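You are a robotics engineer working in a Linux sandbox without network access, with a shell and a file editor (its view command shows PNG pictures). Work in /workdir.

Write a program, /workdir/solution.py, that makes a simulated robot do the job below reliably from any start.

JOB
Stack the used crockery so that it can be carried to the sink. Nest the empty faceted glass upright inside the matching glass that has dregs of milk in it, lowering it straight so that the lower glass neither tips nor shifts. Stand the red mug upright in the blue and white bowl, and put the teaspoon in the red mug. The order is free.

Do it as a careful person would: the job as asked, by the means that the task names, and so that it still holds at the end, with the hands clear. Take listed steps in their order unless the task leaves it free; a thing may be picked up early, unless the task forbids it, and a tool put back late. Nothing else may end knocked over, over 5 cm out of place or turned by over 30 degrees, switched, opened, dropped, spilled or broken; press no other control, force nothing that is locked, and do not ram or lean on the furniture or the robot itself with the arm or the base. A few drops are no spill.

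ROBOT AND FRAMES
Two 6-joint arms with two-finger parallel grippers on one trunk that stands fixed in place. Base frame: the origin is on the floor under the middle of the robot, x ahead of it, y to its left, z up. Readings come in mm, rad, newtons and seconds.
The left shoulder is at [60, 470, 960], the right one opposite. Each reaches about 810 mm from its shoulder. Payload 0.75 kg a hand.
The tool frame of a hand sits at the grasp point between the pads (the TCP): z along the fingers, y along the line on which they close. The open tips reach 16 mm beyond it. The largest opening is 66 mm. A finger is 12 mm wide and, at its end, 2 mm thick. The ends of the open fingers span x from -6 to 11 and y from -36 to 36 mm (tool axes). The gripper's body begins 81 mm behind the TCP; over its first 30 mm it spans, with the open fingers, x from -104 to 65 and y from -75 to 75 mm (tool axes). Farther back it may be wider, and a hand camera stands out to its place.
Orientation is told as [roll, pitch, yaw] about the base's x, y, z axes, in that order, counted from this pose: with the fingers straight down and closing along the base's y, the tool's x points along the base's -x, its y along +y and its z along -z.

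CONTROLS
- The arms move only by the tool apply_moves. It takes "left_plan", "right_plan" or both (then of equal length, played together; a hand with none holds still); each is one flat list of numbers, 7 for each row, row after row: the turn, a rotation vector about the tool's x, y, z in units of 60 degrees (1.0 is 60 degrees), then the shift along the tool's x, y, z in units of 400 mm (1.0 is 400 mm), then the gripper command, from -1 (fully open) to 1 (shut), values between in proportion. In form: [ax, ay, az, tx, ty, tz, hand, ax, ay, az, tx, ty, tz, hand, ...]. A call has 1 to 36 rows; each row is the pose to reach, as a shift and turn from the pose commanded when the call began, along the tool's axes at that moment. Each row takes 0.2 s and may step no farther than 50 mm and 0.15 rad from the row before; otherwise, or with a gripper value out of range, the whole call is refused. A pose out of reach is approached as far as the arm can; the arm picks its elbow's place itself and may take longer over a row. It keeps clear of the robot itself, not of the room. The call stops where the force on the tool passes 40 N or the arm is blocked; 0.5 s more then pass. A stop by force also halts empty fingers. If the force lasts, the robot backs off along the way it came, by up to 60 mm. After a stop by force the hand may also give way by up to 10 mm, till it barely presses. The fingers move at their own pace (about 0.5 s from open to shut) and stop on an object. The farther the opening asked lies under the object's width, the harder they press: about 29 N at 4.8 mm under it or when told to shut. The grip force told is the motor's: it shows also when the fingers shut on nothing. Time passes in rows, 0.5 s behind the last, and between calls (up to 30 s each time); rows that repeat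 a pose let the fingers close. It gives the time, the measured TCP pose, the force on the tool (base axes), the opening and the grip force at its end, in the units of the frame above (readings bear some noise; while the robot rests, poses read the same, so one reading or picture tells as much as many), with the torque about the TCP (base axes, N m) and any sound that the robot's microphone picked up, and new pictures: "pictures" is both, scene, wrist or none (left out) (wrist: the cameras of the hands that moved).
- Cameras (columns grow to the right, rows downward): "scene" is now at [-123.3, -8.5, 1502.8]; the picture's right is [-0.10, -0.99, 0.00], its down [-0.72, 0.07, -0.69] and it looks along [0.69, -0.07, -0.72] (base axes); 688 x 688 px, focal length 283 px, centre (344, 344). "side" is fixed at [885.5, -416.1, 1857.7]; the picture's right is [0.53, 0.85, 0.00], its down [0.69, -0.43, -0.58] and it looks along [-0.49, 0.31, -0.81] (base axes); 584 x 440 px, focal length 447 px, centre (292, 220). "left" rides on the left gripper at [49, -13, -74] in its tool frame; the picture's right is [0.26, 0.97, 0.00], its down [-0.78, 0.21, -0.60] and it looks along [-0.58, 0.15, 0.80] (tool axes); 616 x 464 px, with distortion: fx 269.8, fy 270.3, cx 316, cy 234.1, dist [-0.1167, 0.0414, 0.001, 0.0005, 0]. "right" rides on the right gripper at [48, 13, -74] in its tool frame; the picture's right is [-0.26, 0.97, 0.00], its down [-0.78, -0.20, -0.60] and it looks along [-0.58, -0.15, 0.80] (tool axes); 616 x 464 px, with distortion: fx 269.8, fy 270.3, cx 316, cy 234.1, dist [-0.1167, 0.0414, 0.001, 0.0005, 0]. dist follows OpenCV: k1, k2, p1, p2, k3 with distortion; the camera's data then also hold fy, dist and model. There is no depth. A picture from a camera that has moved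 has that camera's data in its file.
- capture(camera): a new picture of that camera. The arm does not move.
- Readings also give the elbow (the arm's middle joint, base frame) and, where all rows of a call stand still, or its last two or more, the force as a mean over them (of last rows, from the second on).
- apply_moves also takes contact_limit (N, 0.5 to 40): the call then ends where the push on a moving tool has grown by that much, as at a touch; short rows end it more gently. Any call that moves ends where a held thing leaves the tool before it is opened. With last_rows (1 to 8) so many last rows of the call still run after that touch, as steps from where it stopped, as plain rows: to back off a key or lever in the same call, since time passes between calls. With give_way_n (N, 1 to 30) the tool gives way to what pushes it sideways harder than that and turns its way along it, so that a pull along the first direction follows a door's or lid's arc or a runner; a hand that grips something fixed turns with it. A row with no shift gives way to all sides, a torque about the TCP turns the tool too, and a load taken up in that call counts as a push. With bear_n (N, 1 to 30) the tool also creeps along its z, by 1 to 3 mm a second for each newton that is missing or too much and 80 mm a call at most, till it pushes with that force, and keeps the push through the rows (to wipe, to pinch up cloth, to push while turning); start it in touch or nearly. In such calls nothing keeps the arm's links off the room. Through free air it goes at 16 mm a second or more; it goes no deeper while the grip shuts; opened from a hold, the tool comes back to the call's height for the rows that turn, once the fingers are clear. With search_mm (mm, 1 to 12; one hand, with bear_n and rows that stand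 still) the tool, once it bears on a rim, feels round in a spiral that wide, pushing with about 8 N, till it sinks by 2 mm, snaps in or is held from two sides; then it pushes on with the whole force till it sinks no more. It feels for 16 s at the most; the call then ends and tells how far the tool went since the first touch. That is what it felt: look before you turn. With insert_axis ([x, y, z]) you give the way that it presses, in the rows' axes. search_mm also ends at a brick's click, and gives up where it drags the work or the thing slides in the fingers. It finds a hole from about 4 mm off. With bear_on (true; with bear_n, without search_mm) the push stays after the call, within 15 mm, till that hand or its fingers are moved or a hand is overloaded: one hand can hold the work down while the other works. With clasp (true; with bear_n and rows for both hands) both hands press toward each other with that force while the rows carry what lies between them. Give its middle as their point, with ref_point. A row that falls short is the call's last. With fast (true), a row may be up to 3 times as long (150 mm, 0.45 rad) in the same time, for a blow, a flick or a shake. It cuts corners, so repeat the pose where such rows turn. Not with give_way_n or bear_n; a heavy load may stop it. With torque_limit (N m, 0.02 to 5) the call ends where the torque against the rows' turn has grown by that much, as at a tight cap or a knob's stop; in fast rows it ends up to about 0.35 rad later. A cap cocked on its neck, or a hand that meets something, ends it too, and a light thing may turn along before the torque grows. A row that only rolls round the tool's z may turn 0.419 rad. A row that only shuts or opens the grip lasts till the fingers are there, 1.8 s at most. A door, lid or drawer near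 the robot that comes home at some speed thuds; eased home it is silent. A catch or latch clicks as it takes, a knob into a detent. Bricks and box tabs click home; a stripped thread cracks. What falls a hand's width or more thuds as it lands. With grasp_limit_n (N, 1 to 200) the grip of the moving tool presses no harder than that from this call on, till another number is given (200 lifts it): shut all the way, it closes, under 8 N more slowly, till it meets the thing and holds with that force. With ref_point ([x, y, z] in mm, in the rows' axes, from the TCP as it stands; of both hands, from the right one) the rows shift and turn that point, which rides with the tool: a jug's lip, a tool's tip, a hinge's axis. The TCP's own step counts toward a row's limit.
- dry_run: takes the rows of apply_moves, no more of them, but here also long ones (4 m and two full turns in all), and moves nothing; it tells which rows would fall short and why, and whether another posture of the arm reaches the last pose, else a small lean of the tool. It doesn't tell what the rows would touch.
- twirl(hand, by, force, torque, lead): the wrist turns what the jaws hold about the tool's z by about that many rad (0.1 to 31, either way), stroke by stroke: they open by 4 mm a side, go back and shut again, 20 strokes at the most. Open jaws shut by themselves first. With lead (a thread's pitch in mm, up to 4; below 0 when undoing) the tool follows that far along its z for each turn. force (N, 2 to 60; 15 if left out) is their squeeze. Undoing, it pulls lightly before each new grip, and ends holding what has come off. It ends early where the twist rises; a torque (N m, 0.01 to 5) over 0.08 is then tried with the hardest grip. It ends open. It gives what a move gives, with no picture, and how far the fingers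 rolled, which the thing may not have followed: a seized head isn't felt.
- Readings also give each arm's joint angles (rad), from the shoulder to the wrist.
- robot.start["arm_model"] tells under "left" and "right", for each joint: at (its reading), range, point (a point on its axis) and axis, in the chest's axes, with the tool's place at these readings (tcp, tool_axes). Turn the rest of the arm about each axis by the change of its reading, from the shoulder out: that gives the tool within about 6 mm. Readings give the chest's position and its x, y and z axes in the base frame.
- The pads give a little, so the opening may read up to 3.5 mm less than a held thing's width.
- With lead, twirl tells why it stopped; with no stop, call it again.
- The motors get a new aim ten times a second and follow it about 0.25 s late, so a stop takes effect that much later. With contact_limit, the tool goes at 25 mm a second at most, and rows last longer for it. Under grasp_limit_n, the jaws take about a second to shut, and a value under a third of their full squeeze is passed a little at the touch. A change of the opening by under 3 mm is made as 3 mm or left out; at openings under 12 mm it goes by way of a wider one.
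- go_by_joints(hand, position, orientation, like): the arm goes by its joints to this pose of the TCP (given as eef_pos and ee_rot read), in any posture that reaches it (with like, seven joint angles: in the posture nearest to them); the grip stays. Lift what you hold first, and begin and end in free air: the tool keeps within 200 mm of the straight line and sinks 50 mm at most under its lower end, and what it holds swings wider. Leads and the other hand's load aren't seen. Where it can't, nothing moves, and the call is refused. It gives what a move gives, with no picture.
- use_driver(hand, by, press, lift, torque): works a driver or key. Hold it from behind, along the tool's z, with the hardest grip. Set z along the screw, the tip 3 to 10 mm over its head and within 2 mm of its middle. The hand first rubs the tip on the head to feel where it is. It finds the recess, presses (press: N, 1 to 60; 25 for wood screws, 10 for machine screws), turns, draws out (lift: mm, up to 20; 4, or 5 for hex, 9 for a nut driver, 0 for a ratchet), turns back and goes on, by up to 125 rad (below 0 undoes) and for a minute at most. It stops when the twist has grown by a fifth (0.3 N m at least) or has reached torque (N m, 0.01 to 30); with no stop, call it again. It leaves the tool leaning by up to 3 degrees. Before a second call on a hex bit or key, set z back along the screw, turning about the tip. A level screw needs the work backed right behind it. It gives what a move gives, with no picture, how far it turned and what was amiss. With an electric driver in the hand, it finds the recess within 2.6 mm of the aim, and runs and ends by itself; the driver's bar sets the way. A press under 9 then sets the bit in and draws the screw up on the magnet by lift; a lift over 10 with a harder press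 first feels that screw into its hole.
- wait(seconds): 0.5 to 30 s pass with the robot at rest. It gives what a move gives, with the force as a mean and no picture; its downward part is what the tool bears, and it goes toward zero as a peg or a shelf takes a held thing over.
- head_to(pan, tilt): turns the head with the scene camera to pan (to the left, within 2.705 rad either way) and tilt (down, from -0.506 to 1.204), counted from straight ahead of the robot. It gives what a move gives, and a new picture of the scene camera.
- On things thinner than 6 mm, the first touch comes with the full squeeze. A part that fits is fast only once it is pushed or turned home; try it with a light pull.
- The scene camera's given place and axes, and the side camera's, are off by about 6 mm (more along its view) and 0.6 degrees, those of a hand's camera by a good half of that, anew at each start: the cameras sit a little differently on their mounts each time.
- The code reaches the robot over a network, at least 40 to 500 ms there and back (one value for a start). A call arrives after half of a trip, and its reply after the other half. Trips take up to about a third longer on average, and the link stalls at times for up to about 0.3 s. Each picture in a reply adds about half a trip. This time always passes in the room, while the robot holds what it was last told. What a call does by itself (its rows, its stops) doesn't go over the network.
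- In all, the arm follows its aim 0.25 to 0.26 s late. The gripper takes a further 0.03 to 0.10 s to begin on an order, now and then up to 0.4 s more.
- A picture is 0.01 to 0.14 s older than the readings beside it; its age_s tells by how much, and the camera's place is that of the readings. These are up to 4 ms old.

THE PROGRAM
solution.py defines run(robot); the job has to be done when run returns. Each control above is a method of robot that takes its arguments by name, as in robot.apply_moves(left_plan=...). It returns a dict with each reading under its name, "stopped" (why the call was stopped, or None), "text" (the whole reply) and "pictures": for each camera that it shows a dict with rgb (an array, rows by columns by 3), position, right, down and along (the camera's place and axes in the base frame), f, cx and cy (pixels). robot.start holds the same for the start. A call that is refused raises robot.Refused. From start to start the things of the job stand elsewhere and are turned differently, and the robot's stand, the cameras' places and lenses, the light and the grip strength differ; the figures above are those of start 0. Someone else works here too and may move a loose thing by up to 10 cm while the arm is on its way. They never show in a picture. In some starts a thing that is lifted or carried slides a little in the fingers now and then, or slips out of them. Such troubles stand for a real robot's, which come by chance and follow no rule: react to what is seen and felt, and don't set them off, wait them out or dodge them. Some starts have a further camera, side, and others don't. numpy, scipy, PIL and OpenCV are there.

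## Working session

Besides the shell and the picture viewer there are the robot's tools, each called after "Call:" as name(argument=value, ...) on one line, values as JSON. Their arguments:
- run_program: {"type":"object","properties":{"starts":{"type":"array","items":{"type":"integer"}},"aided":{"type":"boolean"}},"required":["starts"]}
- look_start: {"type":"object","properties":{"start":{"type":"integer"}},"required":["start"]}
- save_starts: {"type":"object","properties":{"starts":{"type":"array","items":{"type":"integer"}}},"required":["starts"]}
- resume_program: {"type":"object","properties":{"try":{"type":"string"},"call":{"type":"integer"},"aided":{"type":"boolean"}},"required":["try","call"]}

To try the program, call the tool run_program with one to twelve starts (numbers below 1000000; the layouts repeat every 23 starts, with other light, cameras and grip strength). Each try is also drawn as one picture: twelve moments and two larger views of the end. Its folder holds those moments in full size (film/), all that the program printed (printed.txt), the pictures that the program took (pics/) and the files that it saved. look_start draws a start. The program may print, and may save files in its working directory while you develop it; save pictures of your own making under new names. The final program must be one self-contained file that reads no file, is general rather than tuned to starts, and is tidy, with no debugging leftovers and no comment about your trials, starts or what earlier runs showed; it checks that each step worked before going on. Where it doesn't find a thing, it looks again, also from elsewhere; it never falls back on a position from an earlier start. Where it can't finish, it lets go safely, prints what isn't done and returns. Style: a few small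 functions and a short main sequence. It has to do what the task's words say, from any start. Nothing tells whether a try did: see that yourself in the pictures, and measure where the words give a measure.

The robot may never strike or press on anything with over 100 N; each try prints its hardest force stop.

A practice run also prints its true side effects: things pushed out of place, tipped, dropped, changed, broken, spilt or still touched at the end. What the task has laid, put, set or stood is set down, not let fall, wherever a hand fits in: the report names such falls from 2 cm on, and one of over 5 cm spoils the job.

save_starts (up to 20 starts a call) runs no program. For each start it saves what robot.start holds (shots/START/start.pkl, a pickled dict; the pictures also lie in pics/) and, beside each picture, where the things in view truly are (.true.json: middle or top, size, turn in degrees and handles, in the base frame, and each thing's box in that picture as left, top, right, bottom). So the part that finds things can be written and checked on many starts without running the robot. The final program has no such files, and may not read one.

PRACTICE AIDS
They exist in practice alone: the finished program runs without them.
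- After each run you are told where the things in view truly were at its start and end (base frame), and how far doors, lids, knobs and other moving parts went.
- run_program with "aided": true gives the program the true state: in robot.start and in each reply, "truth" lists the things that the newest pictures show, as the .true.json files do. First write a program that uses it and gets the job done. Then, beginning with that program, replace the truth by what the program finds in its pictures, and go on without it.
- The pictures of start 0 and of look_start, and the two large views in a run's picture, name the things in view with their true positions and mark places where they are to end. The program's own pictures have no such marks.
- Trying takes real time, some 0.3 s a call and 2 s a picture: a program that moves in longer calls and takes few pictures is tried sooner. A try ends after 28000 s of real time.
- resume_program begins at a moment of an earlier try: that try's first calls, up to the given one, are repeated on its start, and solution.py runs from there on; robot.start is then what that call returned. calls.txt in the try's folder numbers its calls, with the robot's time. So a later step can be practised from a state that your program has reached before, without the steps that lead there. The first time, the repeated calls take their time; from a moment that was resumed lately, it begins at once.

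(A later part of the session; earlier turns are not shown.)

```bash
cd /workdir; cat src/a_geom.py src/b_view.py src/c_find.py
```

```text
"""Stack the used crockery: glass into glass, mug into bowl, teaspoon into mug.

The head camera finds the things roughly. Each hand then works by its own camera, whose true
pose it gets from the grain of the counter, because the arms' readings are some degrees off.
Lengths are in mm, angles in rad, and poses are 4x4 matrices in the base frame.
"""
import itertools
from dataclasses import dataclass

import cv2
import numpy as np
from scipy.optimize import least_squares
from scipy.spatial.transform import Rotation

COUNTER = 920.0
UP = np.array([0.0, 0.0, 1.0])
DEG = np.pi / 180


class Trouble(Exception):
    """A step did not work out."""


# ---------------------------------------------------------------- geometry

def pose(position=(0, 0, 0), turn=(0, 0, 0)):
    """Pose from a position and a rotation vector."""
    T = np.eye(4)
    T[:3, :3] = cv2.Rodrigues(np.array(turn, float))[0]
    T[:3, 3] = position
    return T


def turn_x(angle):
    return pose(turn=(angle, 0, 0))


def turn_y(angle):
    return pose(turn=(0, angle, 0))


def turn_z(angle):
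    return pose(turn=(0, 0, angle))


def turn_of(T):
    return Rotation.from_matrix(T[:3, :3]).as_rotvec()


def carry(T, points):
    return np.asarray(points) @ T[:3, :3].T + T[:3, 3]


def nudged(T, change):
    """T shifted by change[:3] and turned about its own origin by change[3:] (base axes)."""
    out = pose(turn=change[3:]) @ T
    out[:3, 3] = T[:3, 3] + change[:3]
    return out


def raised(T, height):
    return pose(UP * height) @ T


def difference(T, base):
    """The change that nudges base to T."""
    return np.r_[T[:3, 3] - base[:3, 3], turn_of(T @ inv(base))]


def heading(vector):
    return np.arctan2(vector[1], vector[0])


def spokes(count):
    angles = np.arange(count) * 2 * np.pi / count
    return np.stack([np.cos(angles), np.sin(angles), 0 * angles], -1)


def level_grid(middle, half, height, step):
    """Points of a level square or rectangle; rows run along x and columns along y."""
    x, y = (m + np.arange(-h, h + step / 2, step) for m, h in zip(middle, np.ones(2) * half))
    return np.stack(np.broadcast_arrays(x[:, None], y, height), -1)


inv, norm = np.linalg.inv, np.linalg.norm
FINGERS_DOWN = turn_y(np.pi)


# ---------------------------------------------------------------- arm

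UPPER_ARM, FOREARM, WRIST_TO_TCP, ELBOW_OFFSET = 305.9, 300.0, 200.0, 0.1974
JOINT_LOW = np.array([-2.0, -1.2, 0.42, -2.9, 0.2, -2.95])
JOINT_HIGH = np.array([2.0, 1.15, 2.75, 2.9, 2.12, 2.95])


def shoulder(side):
    return np.array([60.0, 470.0 if side == "left" else -470.0, 960.0])


def forward(side, joints):
    """Tool pose at six joint angles, counted as on the right arm."""
    pan, lift, elbow, roll, pitch, spin = joints
    return (pose(shoulder(side)) @ turn_z(pan) @ turn_y(lift + ELBOW_OFFSET) @ pose(UP * UPPER_ARM)
            @ turn_y(elbow - ELBOW_OFFSET) @ pose(UP * FOREARM)
            @ turn_z(roll) @ turn_y(pitch) @ turn_z(spin) @ pose(UP * WRIST_TO_TCP))


def inverse(side, T):
    """Joint angles for a tool pose; beyond its reach the arm comes out straight."""
    wrist = carry(T, -UP * WRIST_TO_TCP) - shoulder(side)
    cosine = (wrist @ wrist - UPPER_ARM ** 2 - FOREARM ** 2) / (2 * UPPER_ARM * FOREARM)
    bend = np.arccos(np.clip(cosine, -1, 1))
    lift = (np.arctan2(norm(wrist[:2]), wrist[2])
            - np.arctan2(FOREARM * np.sin(bend), UPPER_ARM + FOREARM * np.cos(bend)))
    M = (turn_z(heading(wrist)) @ turn_y(lift + bend)).T @ T
    return np.array([heading(wrist), lift - ELBOW_OFFSET, bend + ELBOW_OFFSET,
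                     np.arctan2(M[1, 2], M[0, 2]), np.arccos(np.clip(M[2, 2], -1, 1)),
                     np.arctan2(M[2, 1], -M[2, 0])])


# ---------------------------------------------------------------- pictures

GREY = (1 / 3, 1 / 3, 1 / 3)


class View:
    """A picture, as logarithms of its colours with nan where it is masked, and its camera."""

    def __init__(self, picture):
        self.tone = np.log(picture["rgb"].astype(np.float32) + 10)
        self.focal = np.array([picture["f"], picture.get("fy", picture["f"])])
        self.centre = np.array([picture["cx"], picture["cy"]]) - 0.5
        self.dist = picture.get("dist", np.zeros(5))
        self.camera = pose(picture["position"])
        axes = np.array([picture["right"], picture["down"], picture["along"]]).T
        self.camera[:3, :3] = Rotation.from_matrix(axes).as_matrix()

    def pixels(self, points):
        x, y, z = np.moveaxis(carry(inv(self.camera), points).astype(np.float32), -1, 0)
        x, y = x / np.maximum(z, 1), y / np.maximum(z, 1)
        k1, k2, p1, p2, k3 = self.dist
        r2 = np.minimum(x * x + y * y, 4)
        gain = 1 + r2 * (k1 + r2 * (k2 + r2 * k3)) + 2 * (p1 * y + p2 * x)
        return np.stack([x * gain + p2 * r2, y * gain + p1 * r2], -1) * self.focal + self.centre

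    def sample(self, points, mix=GREY):
        """This mix of the colours, or these columns of mixes, where the points appear."""
        pixels = self.pixels(points).astype(np.float32)
        flat = np.resize(pixels, (pixels.size // 2000 + 1, 1000, 2))
        values = cv2.remap(self.tone, flat, None, cv2.INTER_LINEAR, borderValue=(np.nan,) * 3)
        return values.reshape(-1, 3)[:pixels.size // 2].reshape(pixels.shape[:-1] + (3,)) @ np.float32(mix)

    def pixel_size(self, point):
        return norm(point - self.camera[:3, 3]) / self.focal[0]

    def hide(self, points):
        """Mask what lies within the outline of these points."""
        cv2.fillConvexPoly(self.tone, cv2.convexHull(self.pixels(points).astype(np.int32)), (np.nan,) * 3)


def finger_points(gap, slack=0.0, step=6.0):
    """Corners of cuts through both fingers in the tool frame: (finger, cut, corner, xyz)."""
    back = np.arange(-slack, 72, step)
    cuts = [[(3.5 + edge * (5 + flare * b + slack), gap / 2 + thick * b + out, 16 - b)
             for flare, thick, out in ((0.36, 0.08, -slack), (0.2, 0.5, 2 + slack))
             for edge in (-1, 1)] for b in back]
    return np.array([cuts, np.multiply(cuts, (1, -1, 1))])


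def hand_view(picture, tool, mount, gap):
    """A hand camera's view with the tool at this pose, and the fingers masked."""
    view = View(picture)
    view.camera = tool @ mount
    for finger in finger_points(gap, slack=1.5):
        for near, far in zip(finger, finger[1:]):
            view.hide(carry(tool, np.r_[near, far]))
    return view


def calibrate_mount(pictures, mount):
    """The camera's true pose on the hand, from the outline of the wide open fingertips."""
    corners = np.array([(-11.9, 36.5, -12.4), (-1.5, 33.2, 16), (8.8, 33.2, 16), (9, 34.5, 16),
                        (12.2, 46.6, -5.2)])
    edges = [(corners[0], corners[1], (-1, -1, 0)), (corners[1], corners[2], (0, -1, 0)),
             (corners[3], corners[4], (1, 0, 0))]
    outline = np.array([[(a + (b - a) * t + np.multiply(out, s)) * (1, side, 1)
                         for a, b, out in edges for t in np.linspace(0.1, 0.9, 8) for side in (1, -1)]
                        for s in (-0.6, 0.6)])
    views = [View(picture) for picture in pictures]
    for view in views:
        view.camera = mount
    best = np.zeros(3)
    for step, count in ((1.0, 11), (0.25, 5)):
        shifts = best + step * np.array(list(itertools.product(range(-count, count + 1), repeat=3)))
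        score = 0
        for view in views:
            inside, outside = view.sample(outline[:, None] - shifts[:, None], np.eye(3))
            score = score + np.minimum(np.nan_to_num(norm(outside - inside, axis=-1)), 0.4).mean(1)
        best = shifts[np.argmax(score)]
    return pose(best) @ mount


def grain(view, points):
    """The counter's fine grain at a grid of points, and where it can be seen."""
    grey = view.sample(points)
    seen = cv2.erode(np.isfinite(grey).astype(np.uint8), np.ones((7, 7)))
    grey = np.nan_to_num(grey, nan=4.5)
    detail = cv2.GaussianBlur(grey, (0, 0), 0.8) - cv2.GaussianBlur(grey, (0, 0), 3.0)
    return np.clip(detail, -0.08, 0.08), seen


def match_grain(a, b, edge, reach, patch=11):
    """Spots of the counter that both views show, as rays in the frames of their cameras."""
    middle = (a.camera[:3, 3] + b.camera[:3, 3]) / 2
    step = max(a.camera[2, 3] - COUNTER, b.camera[2, 3] - COUNTER) / a.focal[0]
    points = level_grid(middle, 320 * step, COUNTER, step)
    (first, first_seen), (second, second_seen) = grain(a, points), grain(b, points)
    usable = cv2.erode(first_seen & second_seen & (points[..., 0] > edge + 10), np.ones((2 * patch + 1,) * 2))
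    wide = patch + int(reach / step)
    pairs = []
    for i, j in itertools.product(range(wide, len(points) - wide, 16), repeat=2):
        if not usable[i, j]:
            continue
        fit = cv2.matchTemplate(second[i - wide:i + wide + 1, j - wide:j + wide + 1],
                                first[i - patch:i + patch + 1, j - patch:j + patch + 1],
                                cv2.TM_CCOEFF_NORMED)
        u, v = np.unravel_index(fit.argmax(), fit.shape)
        if fit[u, v] > 0.45 and 0 < min(u, v) and max(u, v) < len(fit) - 1:
            shift = np.array([u + peak_offset(*fit[u - 1:u + 2, v]), v + peak_offset(*fit[u, v - 1:v + 2])])
            pairs.append((points[i, j], points[i, j] + np.r_[shift - wide + patch, 0] * step))
    if len(pairs) < 15:
        return None
    pairs = np.array(pairs)
    _, good = cv2.findHomography(pairs[:, 0, :2].copy(), pairs[:, 1, :2].copy(), cv2.RANSAC, 0.7 * step)
    if good is None or good.sum() < 15:
        return None
    pairs = pairs[good.ravel() > 0][::good.sum() // 80 + 1]
    return carry(inv(a.camera), pairs[:, 0]), carry(inv(b.camera), pairs[:, 1])


def peak_offset(before, peak, after):
    return 0.5 * (before - after) / np.minimum(before - 2 * peak + after, -1e-6)


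class Survey:
    """An arm's true geometry: the errors of its joints and of its camera's seat are fitted so
    that its pictures agree on the level counter."""

    DOUBT = np.repeat([1.5 * DEG, 2.5 * DEG, 1.5, 0.5 * DEG], 3)

    def __init__(self, side, mount, edge):
        self.side, self.mount, self.edge = side, mount, edge
        self.errors = np.zeros(12)
        self.views, self.readings, self.matches = [], [], {}

    def tool(self, joints):
        """The true tool pose at these joint readings."""
        return forward(self.side, joints + self.errors[:6]) @ pose(*self.errors[6:].reshape(2, 3))

    def joints(self, tool):
        """The joint readings at this true tool pose."""
        return inverse(self.side, tool @ inv(pose(*self.errors[6:].reshape(2, 3)))) - self.errors[:6]

    def add(self, view, joints):
        """Take in a view and tie it to some earlier ones, as far as they fit."""
        apart = [norm(difference(view.camera, old.camera) * (1, 1, 1, 30, 30, 30)) for old in self.views]
        order = [i for i in np.argsort(apart) if 25 < apart[i] < 300]
        new = len(self.views)
        self.views.append(view)
        self.readings.append(joints)
        for reach in (16, 4) if order else ():
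            for old in order[:2] + order[2:][len(order) // 3:][:1]:
                rays = match_grain(self.views[old], view, self.edge, reach)
                if rays is not None:
                    self.matches[old, new] = rays
            self.adjust()
        while self.matches:
            strains = [np.sqrt(np.mean(off ** 2)) for off in self.misfits(self.errors)[2:]]
            if max(strains) < 1.2:
                break
            del self.matches[list(self.matches)[np.argmax(strains)]]
            self.adjust()

    def misfits(self, errors):
        """How unlikely these errors are in themselves, and how many pixels each match is off."""
        self.errors, parts = errors, []
        tools = [self.tool(joints) for joints in self.readings]
        for view, tool in zip(self.views, tools):
            view.camera = tool @ self.mount
        for (i, j), (rays, seen) in self.matches.items():
            a, b = self.views[i], self.views[j]
            rays = rays @ a.camera[:3, :3].T
            spots = carry(inv(b.camera), a.camera[:3, 3] + rays * (COUNTER - a.camera[2, 3]) / rays[:, 2:])
            parts.append(((spots[:, :2] / spots[:, 2:] - seen[:, :2] / seen[:, 2:]) * b.focal).ravel())
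        shift = (tools[0] - forward(self.side, self.readings[0]))[:3, 3]
        return [errors / self.DOUBT, shift / 4] + parts

    def adjust(self):
        fit = least_squares(lambda share: np.concatenate(self.misfits(share * self.DOUBT)),
                            self.errors / self.DOUBT, max_nfev=5)
        self.misfits(fit.x * self.DOUBT)


# ---------------------------------------------------------------- finding things

@dataclass(frozen=True)
class Ring:
    """A circle that shows on a vessel, so deep under the rim: a dark line of some width, or
    else the end of something white."""
    radius: float
    mix: tuple
    clear: float
    line: float = 0.0
    depth: float = 0.0

    def contrast(self, view, rims, rays, offsets=0.0):
        """How the circle stands out along these rays, with 1 for clearly and nan for hidden."""
        outward = (rims[..., :3, :3] @ rays[..., None])[..., 0]
        points = rims[..., :3, 3] - self.depth * rims[..., :3, 2] + (self.radius + offsets) * outward
        width = max(self.line or 1.2, (1.6 if self.line else 1.2) * view.pixel_size(points.reshape(-1, 3).mean(0)))
        across = (-1, -0.25, 0.25, 1) if self.line else (-1, 1)
        inner, *on, outer = view.sample(np.array([points + s * width * outward for s in across]), self.mix)
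        return (np.minimum(inner, outer) - sum(on) / 2 if self.line else inner - outer) / self.clear

    def score(self, view, rims):
        """The share of the circle that stands out, for each of these poses of the rim."""
        total = seen = 0
        for spoke in spokes(36):
            contrast = self.contrast(view, rims, spoke)
            total, seen = total + np.nan_to_num(np.clip(contrast, -0.3, 1)), seen + np.isfinite(contrast)
        return total / np.maximum(seen, 18)

    def trace(self, view, rim, reach):
        """Spots within reach of the circle at which it stands out, and how many were looked for."""
        rays, offsets = spokes(90), np.linspace(-reach, reach, 33)
        contrast = cv2.GaussianBlur(self.contrast(view, rim, rays[:, None], offsets[:, None]), (9, 1), 0)
        seen, peak = np.isfinite(contrast).all(1), np.nan_to_num(contrast).argmax(1)
        found = seen & (np.nan_to_num(contrast).max(1) > 0.4) & (peak > 0) & (peak < 32)
        return carry(rim, rays * (self.radius + offsets[peak, None]) - UP * self.depth)[found], seen.sum()

    def misses(self, view, rim, spots):
        """By how much the lines of sight to these spots miss the circle."""
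        back = pose(UP * self.depth) @ inv(rim)
        eye = carry(back, view.camera[:3, 3])
        lines = carry(back, spots) - eye
        return norm(eye - lines * eye[2] / lines[:, 2:], axis=1) - self.radius


def fit_rim(view, rings, rim, doubt):
    """The pose near rim at which the rings fit best, given how far each of its six parts may
    be off, and the share of the first ring's visible part that agrees with it."""
    noise, share = max(1.0, view.pixel_size(rim[:3, 3])), np.zeros(6)

    def moved(share):
        return rim @ pose(*(share * doubt).reshape(2, 3))

    for reach in (4, 2.5, 2):
        traces = [ring.trace(view, moved(share), reach * noise) for ring in rings]

        def misfit(share):
            return np.concatenate([ring.misses(view, moved(share), spots) / noise
                                   for ring, (spots, _) in zip(rings, traces)] + [2 * share])

        share = least_squares(misfit, share, loss="soft_l1").x
    hits = [(abs(ring.misses(view, moved(share), spots)) < 1.5 * noise).sum() / max(looked_for, 30)
            for ring, (spots, looked_for) in zip(rings, traces)]
    return moved(share), np.mean(hits[:2])


def poses_at(points):
    poses = np.tile(np.eye(4), points.shape[:-1] + (1, 1))
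    poses[..., :3, 3] = points
    return poses


def scattered(doubt, spread, count=3000):
    """Small changes of a pose, from none up to so many times the doubt in its six parts."""
    changes = np.random.default_rng(0).normal(size=(count, 6)) * doubt * np.linspace(0, spread, count)[:, None]
    poses = poses_at(changes[:, :3])
    poses[:, :3, :3] = Rotation.from_rotvec(changes[:, 3:]).as_matrix()
    return poses


GLASS_RIM = Ring(40.4, GREY, 0.17, line=3.0)
GLASS_LEDGE = Ring(36.0, GREY, 0.17, line=2.2, depth=22)
GLASS_FLOOR = Ring(27.3, GREY, 0.15, line=2.0, depth=80)
MILK = Ring(27.0, GREY, 0.5)
MUG_RIM = Ring(38.1, (0, 0.5, 0.5), 0.5)
BOWL_RIM = Ring(73.0, (1, 0, 0), 0.5)
RED, BLUE = (1.7, -0.85, -0.85), (-10, 0, 10)
MILK_LEVEL = COUNTER + 17


def peaks(score, poses, apart, count=12):
    """The poses at the highest local peaks of a map of scores."""
    tops = score >= cv2.dilate(score, np.ones((2 * apart + 1,) * 2))
    return list(poses[tops][np.argsort(-score[tops])[:count]])


def spoon_edges():
    """Points on the outlines of the spoon's handle and of its bowl, each with its way outward."""
    x, turn = np.r_[-69, -68.3, -66.5, np.linspace(-63, 19, 13)], np.linspace(2.7, 0, 16)
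    half = np.interp(x, (-69, -68.3, -66.5, -63, -50, 10), (0, 2, 3.6, 4.3, 4.1, 2.2))
    x, half = np.array([x, 47 + 23 * np.cos(turn)]), np.array([half, 14.3 * np.sin(turn)])
    points = np.stack([x, half, np.interp(x, (-70, -50, 15, 30, 70), (2.5, 3.5, 13, 10, 9))], -1)
    out = np.cross(UP, np.gradient(points, axis=1))
    out /= norm(out, axis=-1, keepdims=True)
    return [np.concatenate([part, part * (1, -1, 1)], 1) for part in (points, out)]


def spoon_sharpness(view, poses):
    """How much of the outlines of the handle and of the bowl shows, for each pose of the spoon."""
    points, out = spoon_edges()
    width = max(0.7, view.pixel_size(poses[0, :3, 3]))
    inside, outside = (view.sample((points + side * width * out) @ poses[:, None, :3, :3].swapaxes(2, 3)
                                   + poses[:, None, None, :3, 3], np.eye(3)) for side in (-1, 1))
    return np.nan_to_num(np.minimum(norm(outside - inside, axis=-1) / 0.3, 1), nan=0.5).mean(-1)


def oddness(view, points, step):
    """From 0 to 1, how unlike the counter round it each point of a level grid looks."""
    colours = view.sample(points, np.array([GREY, (-3, 3, 0), (0, 2, -2)]).T)
    seen = np.isfinite(colours).all(-1)
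    colours = np.nan_to_num(colours - np.ma.median(np.ma.masked_invalid(colours), 1, keepdims=True).filled(0))
    around = cv2.medianBlur(np.clip(128 + 80 * colours, 0, 255).astype(np.uint8), int(25 / step) * 2 + 1)
    odd = norm(cv2.GaussianBlur(colours, (0, 0), 1.2 / step) - (around - 127.5) / 80, axis=-1)
    return np.where(seen, np.clip(odd / np.median(odd[seen]) / 3 - 0.4, 0, 1), 0.15).astype(np.float32)


def match_spoon(view, middle, reach):
    """Poses round a point at which something like a handle and a bowl lies, the likeliest first."""
    step, half = max(1.5, 0.6 * view.pixel_size(middle)), 100
    points = level_grid(middle, np.add(reach, half), COUNTER, step)
    odd, size, eye = oddness(view, points, step), int(half / step), view.camera[:3, 3] - middle
    turns, scores = np.array([turn_z(angle * DEG) for angle in range(0, 360, 5)]), []
    for turn in turns:
        score = 1
        for edge, out, depths in zip(*spoon_edges(), ((-2.5, -2), (-9, -5, -2))):
            kernel = np.zeros((2 * size + 1,) * 2, np.float32)
            for offset, weight in [(depth, 1 / len(depths)) for depth in depths] + [(5, -0.5), (7, -0.5)]:
                spots = eye + (carry(turn, edge + offset * out) - eye) * eye[2] / (eye[2] - edge[:, 2:])
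                np.add.at(kernel, tuple(np.clip(np.rint(spots[:, :2].T / step).astype(int), -size, size) + size), weight)
            score = score * np.maximum(cv2.filter2D(odd, -1, kernel), 0)[size:-size, size:-size]
        scores.append(score)
    return peaks(np.max(scores, 0), poses_at(points[size:-size, size:-size]) @ turns[np.argmax(scores, 0)], int(40 / step))


def find_edge(view):
    """Where the counter begins: its front is lighter than the cupboard under it."""
    points = level_grid((350, 0), (200, 300), COUNTER - 38, 3)
    rows = np.ma.median(np.ma.masked_invalid(view.sample(points, (0, 0.5, 0.5))), 1)
    return points[(rows[2:] - rows[:-2]).argmax() + 1, 0, 0]
```

```bash
cd /workdir; cat src/d_things.py src/e_hand.py
```

```text
# ---------------------------------------------------------------- the things

STANDING = np.array([5, 5, 1e-3, 1e-5, 1e-5, 1e-5])
LOOSE = np.array([4, 4, 3, 4 * DEG, 4 * DEG, 1e-5])
PINCHED = np.array([2, 0.6, 3, 1.5 * DEG, 3 * DEG, 1 * DEG])


@dataclass(eq=False)
class Vessel:
    """A round piece of crockery. Its pose is that of the middle of its rim, with x toward a
    handle; its levels are the rim's heights on the counter and in the vessel that it goes into."""
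    name: str
    rings: tuple
    levels: tuple
    tint: tuple = None
    milk: bool = False
    handle: bool = False
    pose: np.ndarray = None
    gaps, wrist, depth, leeway, strip = (1.0, 12.0), (0, 0, 0), 11, (-8, 14), 310

    def __post_init__(self):
        self.ring, self.height = self.rings[0], self.levels[0]

    def outline(self):
        rays = spokes(16)
        body = np.r_[rays * (self.ring.radius + 3), rays * self.ring.radius - UP * self.height]
        return np.r_[body, [(78, 0, -15), (78, 0, -60)]] if self.handle else body

    def is_raised(self, rim):
        return rim[2, 3] > COUNTER + self.height + 7

    def looks_right(self, view, rim):
        """Whether the vessel with this rim has the colour, or the milk or none, that it should."""
        if self.tint is not None:
            wall = [spokes(36) * (self.ring.radius + 1 - 0.1 * depth) - UP * depth for depth in (0, 3, 10, 25)]
            return (view.sample(carry(rim, wall), self.tint) > 1).any(0).mean() > 0.15 or self.ring.score(view, rim) > 0.9
        pool = level_grid(rim[:2, 3], 4 * max(1, view.pixel_size(rim[:3, 3])), MILK_LEVEL, 1.5)
        milk = MILK.score(view, poses_at(pool)).max() > 0.45
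        return np.isfinite(view.sample(pool)).any() and milk == (self.milk or self.is_raised(rim))

    def candidates(self, view, middle, reach):
        """Poses round a point at which the view shows such a vessel, the likeliest first."""
        step = max(1.5, 0.7 * view.pixel_size(middle))
        rims = poses_at(level_grid(middle, reach, middle[2], step))
        score = self.ring.score(view, rims)
        if self.milk:
            score += cv2.dilate(MILK.score(view, raised(rims, MILK_LEVEL - middle[2])), np.ones((7, 7)))
        return [rim for rim in peaks(score, rims, int(30 / step)) if self.looks_right(view, rim)]

    def measure(self, view, near):
        """The exact pose close to this one, or None if the view does not show the vessel there."""
        for level in sorted(self.levels, key=lambda level: abs(COUNTER + level - near[2, 3])):
            if (rim := self.measure_at(view, near, level)) is not None:
                return rim
        return None

    def measure_at(self, view, near, level):
        sight, loose = (near - view.camera)[:3, 3], level > self.height
        middles = [near[:3, 3] + sight * (COUNTER + level + rise - near[2, 3]) / sight[2]
                   for rise in ((0, 4, 8) if loose else (0,))]
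        rims = np.concatenate([poses_at(level_grid(at, 12, at[2], 1)).reshape(-1, 4, 4) for at in middles])
        rim = rims[self.ring.score(view, rims).argmax()] @ turn_z(heading(near[:, 0]))
        rim, agreement = fit_rim(view, [self.ring], rim, LOOSE if loose else STANDING)
        return rim if agreement > 0.6 and self.is_raised(rim) == loose else None

    def measure_held(self, view, tool, hold):
        """The vessel's pose in the hand, which was this hold before; None if it is not there."""
        for spread in (2.5, 0.7):
            holds = scattered(PINCHED, spread) @ hold
            hold = holds[sum(ring.score(view, tool @ holds) for ring in self.rings).argmax()]
        rim, agreement = fit_rim(view, self.rings, tool @ hold, LOOSE)
        return inv(tool) @ rim if agreement > 0.6 else None

    def has_moved(self, view):
        """Whether the little that shows of the vessel past a load over it is out of its place."""
        ring, level = (MILK, MILK_LEVEL) if self.milk else (self.ring, self.pose[2, 3])
        rims = poses_at(level_grid(self.pose[:2, 3], 6, level, 1))
        seen = np.isfinite(ring.contrast(view, rims[6, 6], spokes(36))).sum()
        self.strength = (seen, ring.score(view, rims).max() * max(seen, 18))
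        return seen > 5 and ring.score(view, rims).max() * max(seen, 18) < 0.22 * seen

    def turned(self, views, rim):
        """The rim's pose, turned so that its x points to where the views show a handle."""
        if not self.handle:
            return rim
        bow = np.array([(50, 0, -15), (60, 0, -16), (68, 0, -23), (72, 0, -35), (70, 0, -50), (60, 0, -66)])
        turns = [rim @ turn_z(angle) for angle in np.arange(0, 360, 4) * DEG]
        points = np.array([[carry(T, bow + (0, aside, 0)) for T in turns] for aside in (0, 13, -13)])
        score = 0
        for view in views:
            on, left, right = np.clip(np.nan_to_num(view.sample(points, self.tint)) - 0.6, 0, 0.6)
            score = score + np.maximum(on - np.maximum(left, right), 0).mean(1)
        return turns[score.argmax()]

    def grasps(self, side):
        """Ways to pinch the wall at the rim, as (cost, tool pose in the vessel's frame). A glass
        has to be held so that the camera sees its floor."""
        for azimuth, facing, tilt in itertools.product(range(-165, 181, 15), (1, -1), range(-40, 41, 10)):
            averted = (facing > 0) == (side == "left")
            if abs(azimuth) > 50 if self.handle else 20 * averted <= tilt <= 30:
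                yield (((tilt - 5) / (30 if self.handle else 20)) ** 2 + 0.5 * (tilt < 0) + 0.3 * averted,
                       turn_z(azimuth * DEG) @ pose((self.ring.radius, 0, -9)) @ turn_z(facing * np.pi / 2)
                       @ FINGERS_DOWN @ turn_y(tilt * DEG) @ pose((-3.5, 0, -9)))

    def seats(self, target):
        """Poses at rest in the target."""
        seat = pose((-4 * self.handle, 0, COUNTER + self.levels[1]))
        return [pose((*target.pose[:2, 3], 0)) @ turn_z(angle) @ seat for angle in np.arange(0, 360, 15) * DEG]

    def is_in(self, view, target):
        """Whether the view shows the vessel upright in the target."""
        rim = self.measure_at(view, self.seats(target)[0], self.levels[1])
        if rim is None or rim[2, 2] < np.cos(9 * DEG):
            return False
        self.pose = self.turned([view], rim)
        return True


@dataclass(eq=False)
class Spoon:
    """The teaspoon. Its pose is that of the counter under its middle, with x toward its bowl."""
    pose: np.ndarray = None
    name, height = "teaspoon", 0.0
    gaps, wrist, depth, leeway, strip = (3.0, 14.0), (-150, 0, 0), 3, (-8, 30), 220

    def outline(self):
        return np.array([(x, y * half, z) for x, half in ((-72, 6), (-25, 6), (20, 10), (47, 16), (72, 6))
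                         for y in (-1, 1) for z in (0, 14)])

    def candidates(self, view, middle, reach):
        return match_spoon(view, middle, reach)

    def measure(self, view, near):
        for spread in (2.5, 0.5):
            poses = near @ scattered((4, 2, 0, 0, 0, 2 * DEG), spread)
            near = poses[spoon_sharpness(view, poses).sum(1).argmax()]
        return near if (spoon_sharpness(view, near[None]) > (0.78, 0.6)).all() else None

    def measure_held(self, view, tool, hold):
        return hold

    def turned(self, views, T):
        return T

    def grasps(self, side):
        """Ways to pinch the handle by its edges; fingers that lean toward the bowl suit the mug best."""
        for facing, lean in itertools.product((0, np.pi), range(-50, 46, 5)):
            tilt = lean * DEG * (1 if facing else -1)
            yield (((lean - 25) / 30) ** 2 + 0.3 * (facing > 0),
                   pose((-48, 0, 5 * abs(np.sin(tilt)) - 3)) @ turn_z(facing) @ FINGERS_DOWN @ turn_y(tilt)
                   @ pose((-3.5, 0, -16)))

    def seats(self, target):
        """Steep poses with the tip on the mug's floor, as far from its middle as the fingers are."""
        return [pose(target.pose[:3, 3]) @ turn_z(angle * DEG) @ pose((52 * np.cos(pitch * DEG), 0, -86))
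                @ turn_y(pitch * DEG) @ pose((-70, 0, -9)) for pitch in (75, 66) for angle in range(0, 360, 15)]

    def is_in(self, view, target):
        """Whether the view shows sharp edges in the mug's mouth, besides the edge of its floor."""
        mouth, eye = level_grid((0, 0), 40, 0, 1.0), carry(inv(target.pose), view.camera[:3, 3])
        floor = eye + (mouth - eye) * (1 + 88 / eye[2])
        grey = view.sample(carry(target.pose, mouth))
        sharp = abs(cv2.GaussianBlur(grey, (0, 0), 1) - cv2.GaussianBlur(grey, (0, 0), 2)) > 0.045
        self.strength = sharp[(norm(mouth, axis=-1) < 30) & (abs(norm(floor[..., :2], axis=-1) - 33) > 9)].mean()
        return self.strength > 0.07


# ---------------------------------------------------------------- hands

WIDE_OPEN, AJAR = 66.0, 28.0
CLEAR_OF_ALL = COUNTER + 160
SAG = np.array([0.0, 0.014, -0.002, 0.0, 0.003, 0.0])
SLACK = np.array([0.002, 0.015, 0.006, 0.0025, 0.0035, 0.003])


class Hand:
    """One arm. Its moves take true poses and allow for the slack that friction gives the joints."""

    def __init__(self, robot, side, edge):
        self.robot, self.side, self.reply = robot, side, robot.start
        self.aim, self.opening, self.sag = self.read, WIDE_OPEN, SAG
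        self.load = self.hold = None
        self.open_pictures = [robot.start["pictures"][side]]
        self.told_mount = inv(self.read) @ View(self.open_pictures[0]).camera
        self.survey = Survey(side, self.told_mount, edge)

    @property
    def read(self):
        T = pose(self.reply[self.side + "_eef_pos"])
        T[:3, :3] = Rotation.from_euler("xyz", self.reply[self.side + "_ee_rot"]).as_matrix()
        return T @ FINGERS_DOWN

    @property
    def joints(self):
        return inverse(self.side, self.read)

    @property
    def tool(self):
        return self.survey.tool(self.joints)

    @property
    def gap(self):
        return self.reply[self.side + "_finger_gap"]

    def room(self, T):
        """How far the tightest joint stays from the end of its working range at this pose."""
        joints = self.survey.joints(T)
        return min((joints - JOINT_LOW).min(), (JOINT_HIGH - joints).min())

    def within_reach(self, T):
        """The pose, drawn level toward the shoulder as far as the arm's length asks for."""
        wrist = carry(T, -UP * WRIST_TO_TCP) - shoulder(self.side)
        excess = max(0, 1 - np.sqrt(max(594 ** 2 - wrist[2] ** 2, 0)) / norm(wrist[:2]))
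        return pose(-excess * wrist * (1, 1, 0)) @ T

    def send(self, aims):
        """Command these poses in turn, and check that the arm was not stopped and kept its load."""
        path = [self.aim]
        for aim in aims:
            start, change = path[-1], difference(aim, path[-1])
            count = int(max(norm(change[:3]) / 45, norm(change[3:]) / 0.145)) + 1
            path += [nudged(start, change * (i + 1) / count) for i in range(count)]
        for first in range(1, len(path), 36):
            rows = inv(self.aim) @ np.array(path[first:first + 36])
            plan = [np.r_[turn_of(row) / (60 * DEG), row[:3, 3] / 400, 1 - 2 * self.opening / WIDE_OPEN]
                    for row in rows]
            try:
                self.reply = self.robot.apply_moves(**{self.side + "_plan": np.ravel(plan).tolist()})
            except self.robot.Refused as refusal:
                raise Trouble(f"the {self.side} arm refuses a move: {refusal}") from None
            self.aim = self.read if self.reply["stopped"] else self.aim @ rows[-1]
            if self.load and not self.load.gaps[0] < self.gap < self.load.gaps[1]:
                lost, self.load, self.sag = self.load, None, SAG
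                lost.pose = pose((*(self.tool @ self.hold)[:2, 3], COUNTER + lost.height))
                raise Trouble(f"the {lost.name} is not between the fingers")
            if self.reply["stopped"]:
                raise Trouble(f"the {self.side} arm {self.reply['stopped']}")

    def follow(self, path):
        """Go through these joint readings, aiming each joint ahead by as much as it will trail."""
        start = last = self.joints
        lag, aims = last - inverse(self.side, self.aim), []
        for joints in path:
            weight = np.array([0, 0.015 * joints[1], 0, 0, 0, 0])
            lag = np.clip(lag - 20 * (joints - last), self.sag - SLACK, self.sag + SLACK + 2 * weight)
            aims += [forward(self.side, q - lag) for q in ([joints] if aims else [last, joints])]
            last = joints
        self.send(aims + aims[-1:])
        self.sag = self.sag + 0.7 * (abs(last - start) > 0.002) * np.clip(self.joints - last, -0.02, 0.02)

    def lifted(self, T, floor):
        """The pose, raised till the fingertips and the load are no lower than this floor."""
        return self.within_reach(raised(T, max(0, floor - self.lowest(T))))

    def lowest(self, T):
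        points = carry(self.hold, self.load.outline()) if self.load else [(0, 0, 16)]
        return carry(T, points)[:, 2].min()

    def swing(self, target):
        """Move with all joints turning evenly, and never lower than at the lower end."""
        target = self.within_reach(target)
        start, end = self.joints, self.survey.joints(target)
        floor = min(self.lowest(self.tool), self.lowest(target))
        count = int(max(abs(end - start).sum() / 0.14, norm((target - self.tool)[:3, 3]) / 25)) + 1
        self.follow([self.survey.joints(self.lifted(self.survey.tool(joints), floor))
                     for joints in np.linspace(start, end, count + 1)[1:]])

    def slide(self, target, step=12.0):
        """Move in a straight line, by so many mm a row."""
        start = self.tool
        change = difference(target, start)
        count = int(max(norm(change[:3]) / step, norm(change[3:]) / 0.05)) + 1
        self.follow([self.survey.joints(nudged(start, change * (i + 1) / count)) for i in range(count)])

    def settle(self, target):
        """Slide to a pose in free air, and correct what is left over."""
        for _ in range(3):
            self.slide(target)
            if norm(difference(target, self.tool) * (1, 1, 0.5, 80, 80, 40)) < 1.3:
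                break

    def lower(self, target):
        """Go straight down toward a pose in ever shorter moves, till the hand is borne and stays
        behind; gives the height over that pose at which it ends."""
        self.slide(raised(self.tool, -6), 3)
        lag = self.joints - inverse(self.side, self.aim)
        height = left = (self.tool - target)[2, 3]
        while height > 0 and left < height + 3.5:
            heights = np.linspace(height, height := max(height - np.clip(height / 5, 3, 8), 0), 3)
            self.send([forward(self.side, self.survey.joints(raised(target, h)) - lag) for h in heights[[1, 2, 2]]])
            left = (self.tool - target)[2, 3]
        return left

    def grip(self, opening):
        self.opening = opening
        self.send([self.aim] * 3)

    def let_go(self):
        self.load, self.sag = None, SAG
        self.grip(AJAR)

    def look(self):
        """Take a picture: empty, the hand learns from it where it is, else how it holds its load."""
        picture = self.robot.capture(camera=self.side)["pictures"][self.side]
        if self.opening == WIDE_OPEN and len(self.open_pictures) < 4:
            self.open_pictures.append(picture)
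            self.survey.mount = calibrate_mount(self.open_pictures, self.told_mount)
        view = hand_view(picture, self.tool, self.survey.mount, self.gap)
        if self.load is None:
            self.survey.add(view, self.joints)
        elif (hold := self.load.measure_held(view, self.tool, self.hold)) is not None:
            self.hold = hold
        else:
            raise Trouble(f"the {self.load.name} does not show in the hand")
        return view

    def look_past_load(self):
        view = self.look()
        view.hide(carry(self.tool @ self.hold, self.load.outline()))
        return view

    def lookout(self, point, distance, spin=0.0):
        """The steepest pose within easy reach from which the fingers point at this point."""
        outward = pose(point) @ turn_z(heading(point - shoulder(self.side)))
        poses = [outward @ FINGERS_DOWN @ turn_y(-tilt * DEG) @ turn_z(spin) @ pose(-UP * distance)
                 for tilt in range(0, 56, 5)]
        return self.lifted(max(poses, key=lambda T: min(self.room(T), 0.15)), CLEAR_OF_ALL)

    def park(self):
        home = pose(shoulder(self.side) + (230, 0, 210)) @ FINGERS_DOWN
        if norm(difference(home, self.tool) * (1, 1, 1, 200, 200, 200)) > 50:
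            self.swing(home)

    def calibrate(self):
        """Look at the counter from several poses till the pictures fit together."""
        for ahead, aside, distance, spin in ((90, 90, 230, 0), (120, 110, 190, 0.3), (130, 90, 190, -0.6),
                                             (150, 150, 200, 0), (160, 200, 180, 0.5), (120, 180, 220, 0)):
            y = shoulder(self.side)[1]
            self.swing(self.lookout(np.array([self.survey.edge + ahead, y - np.sign(y) * aside, COUNTER]),
                                    distance, spin))
            self.look()
            if len(self.survey.matches) > 1:
                return True
        raise Trouble(f"the {self.side} camera cannot make out the counter")
```

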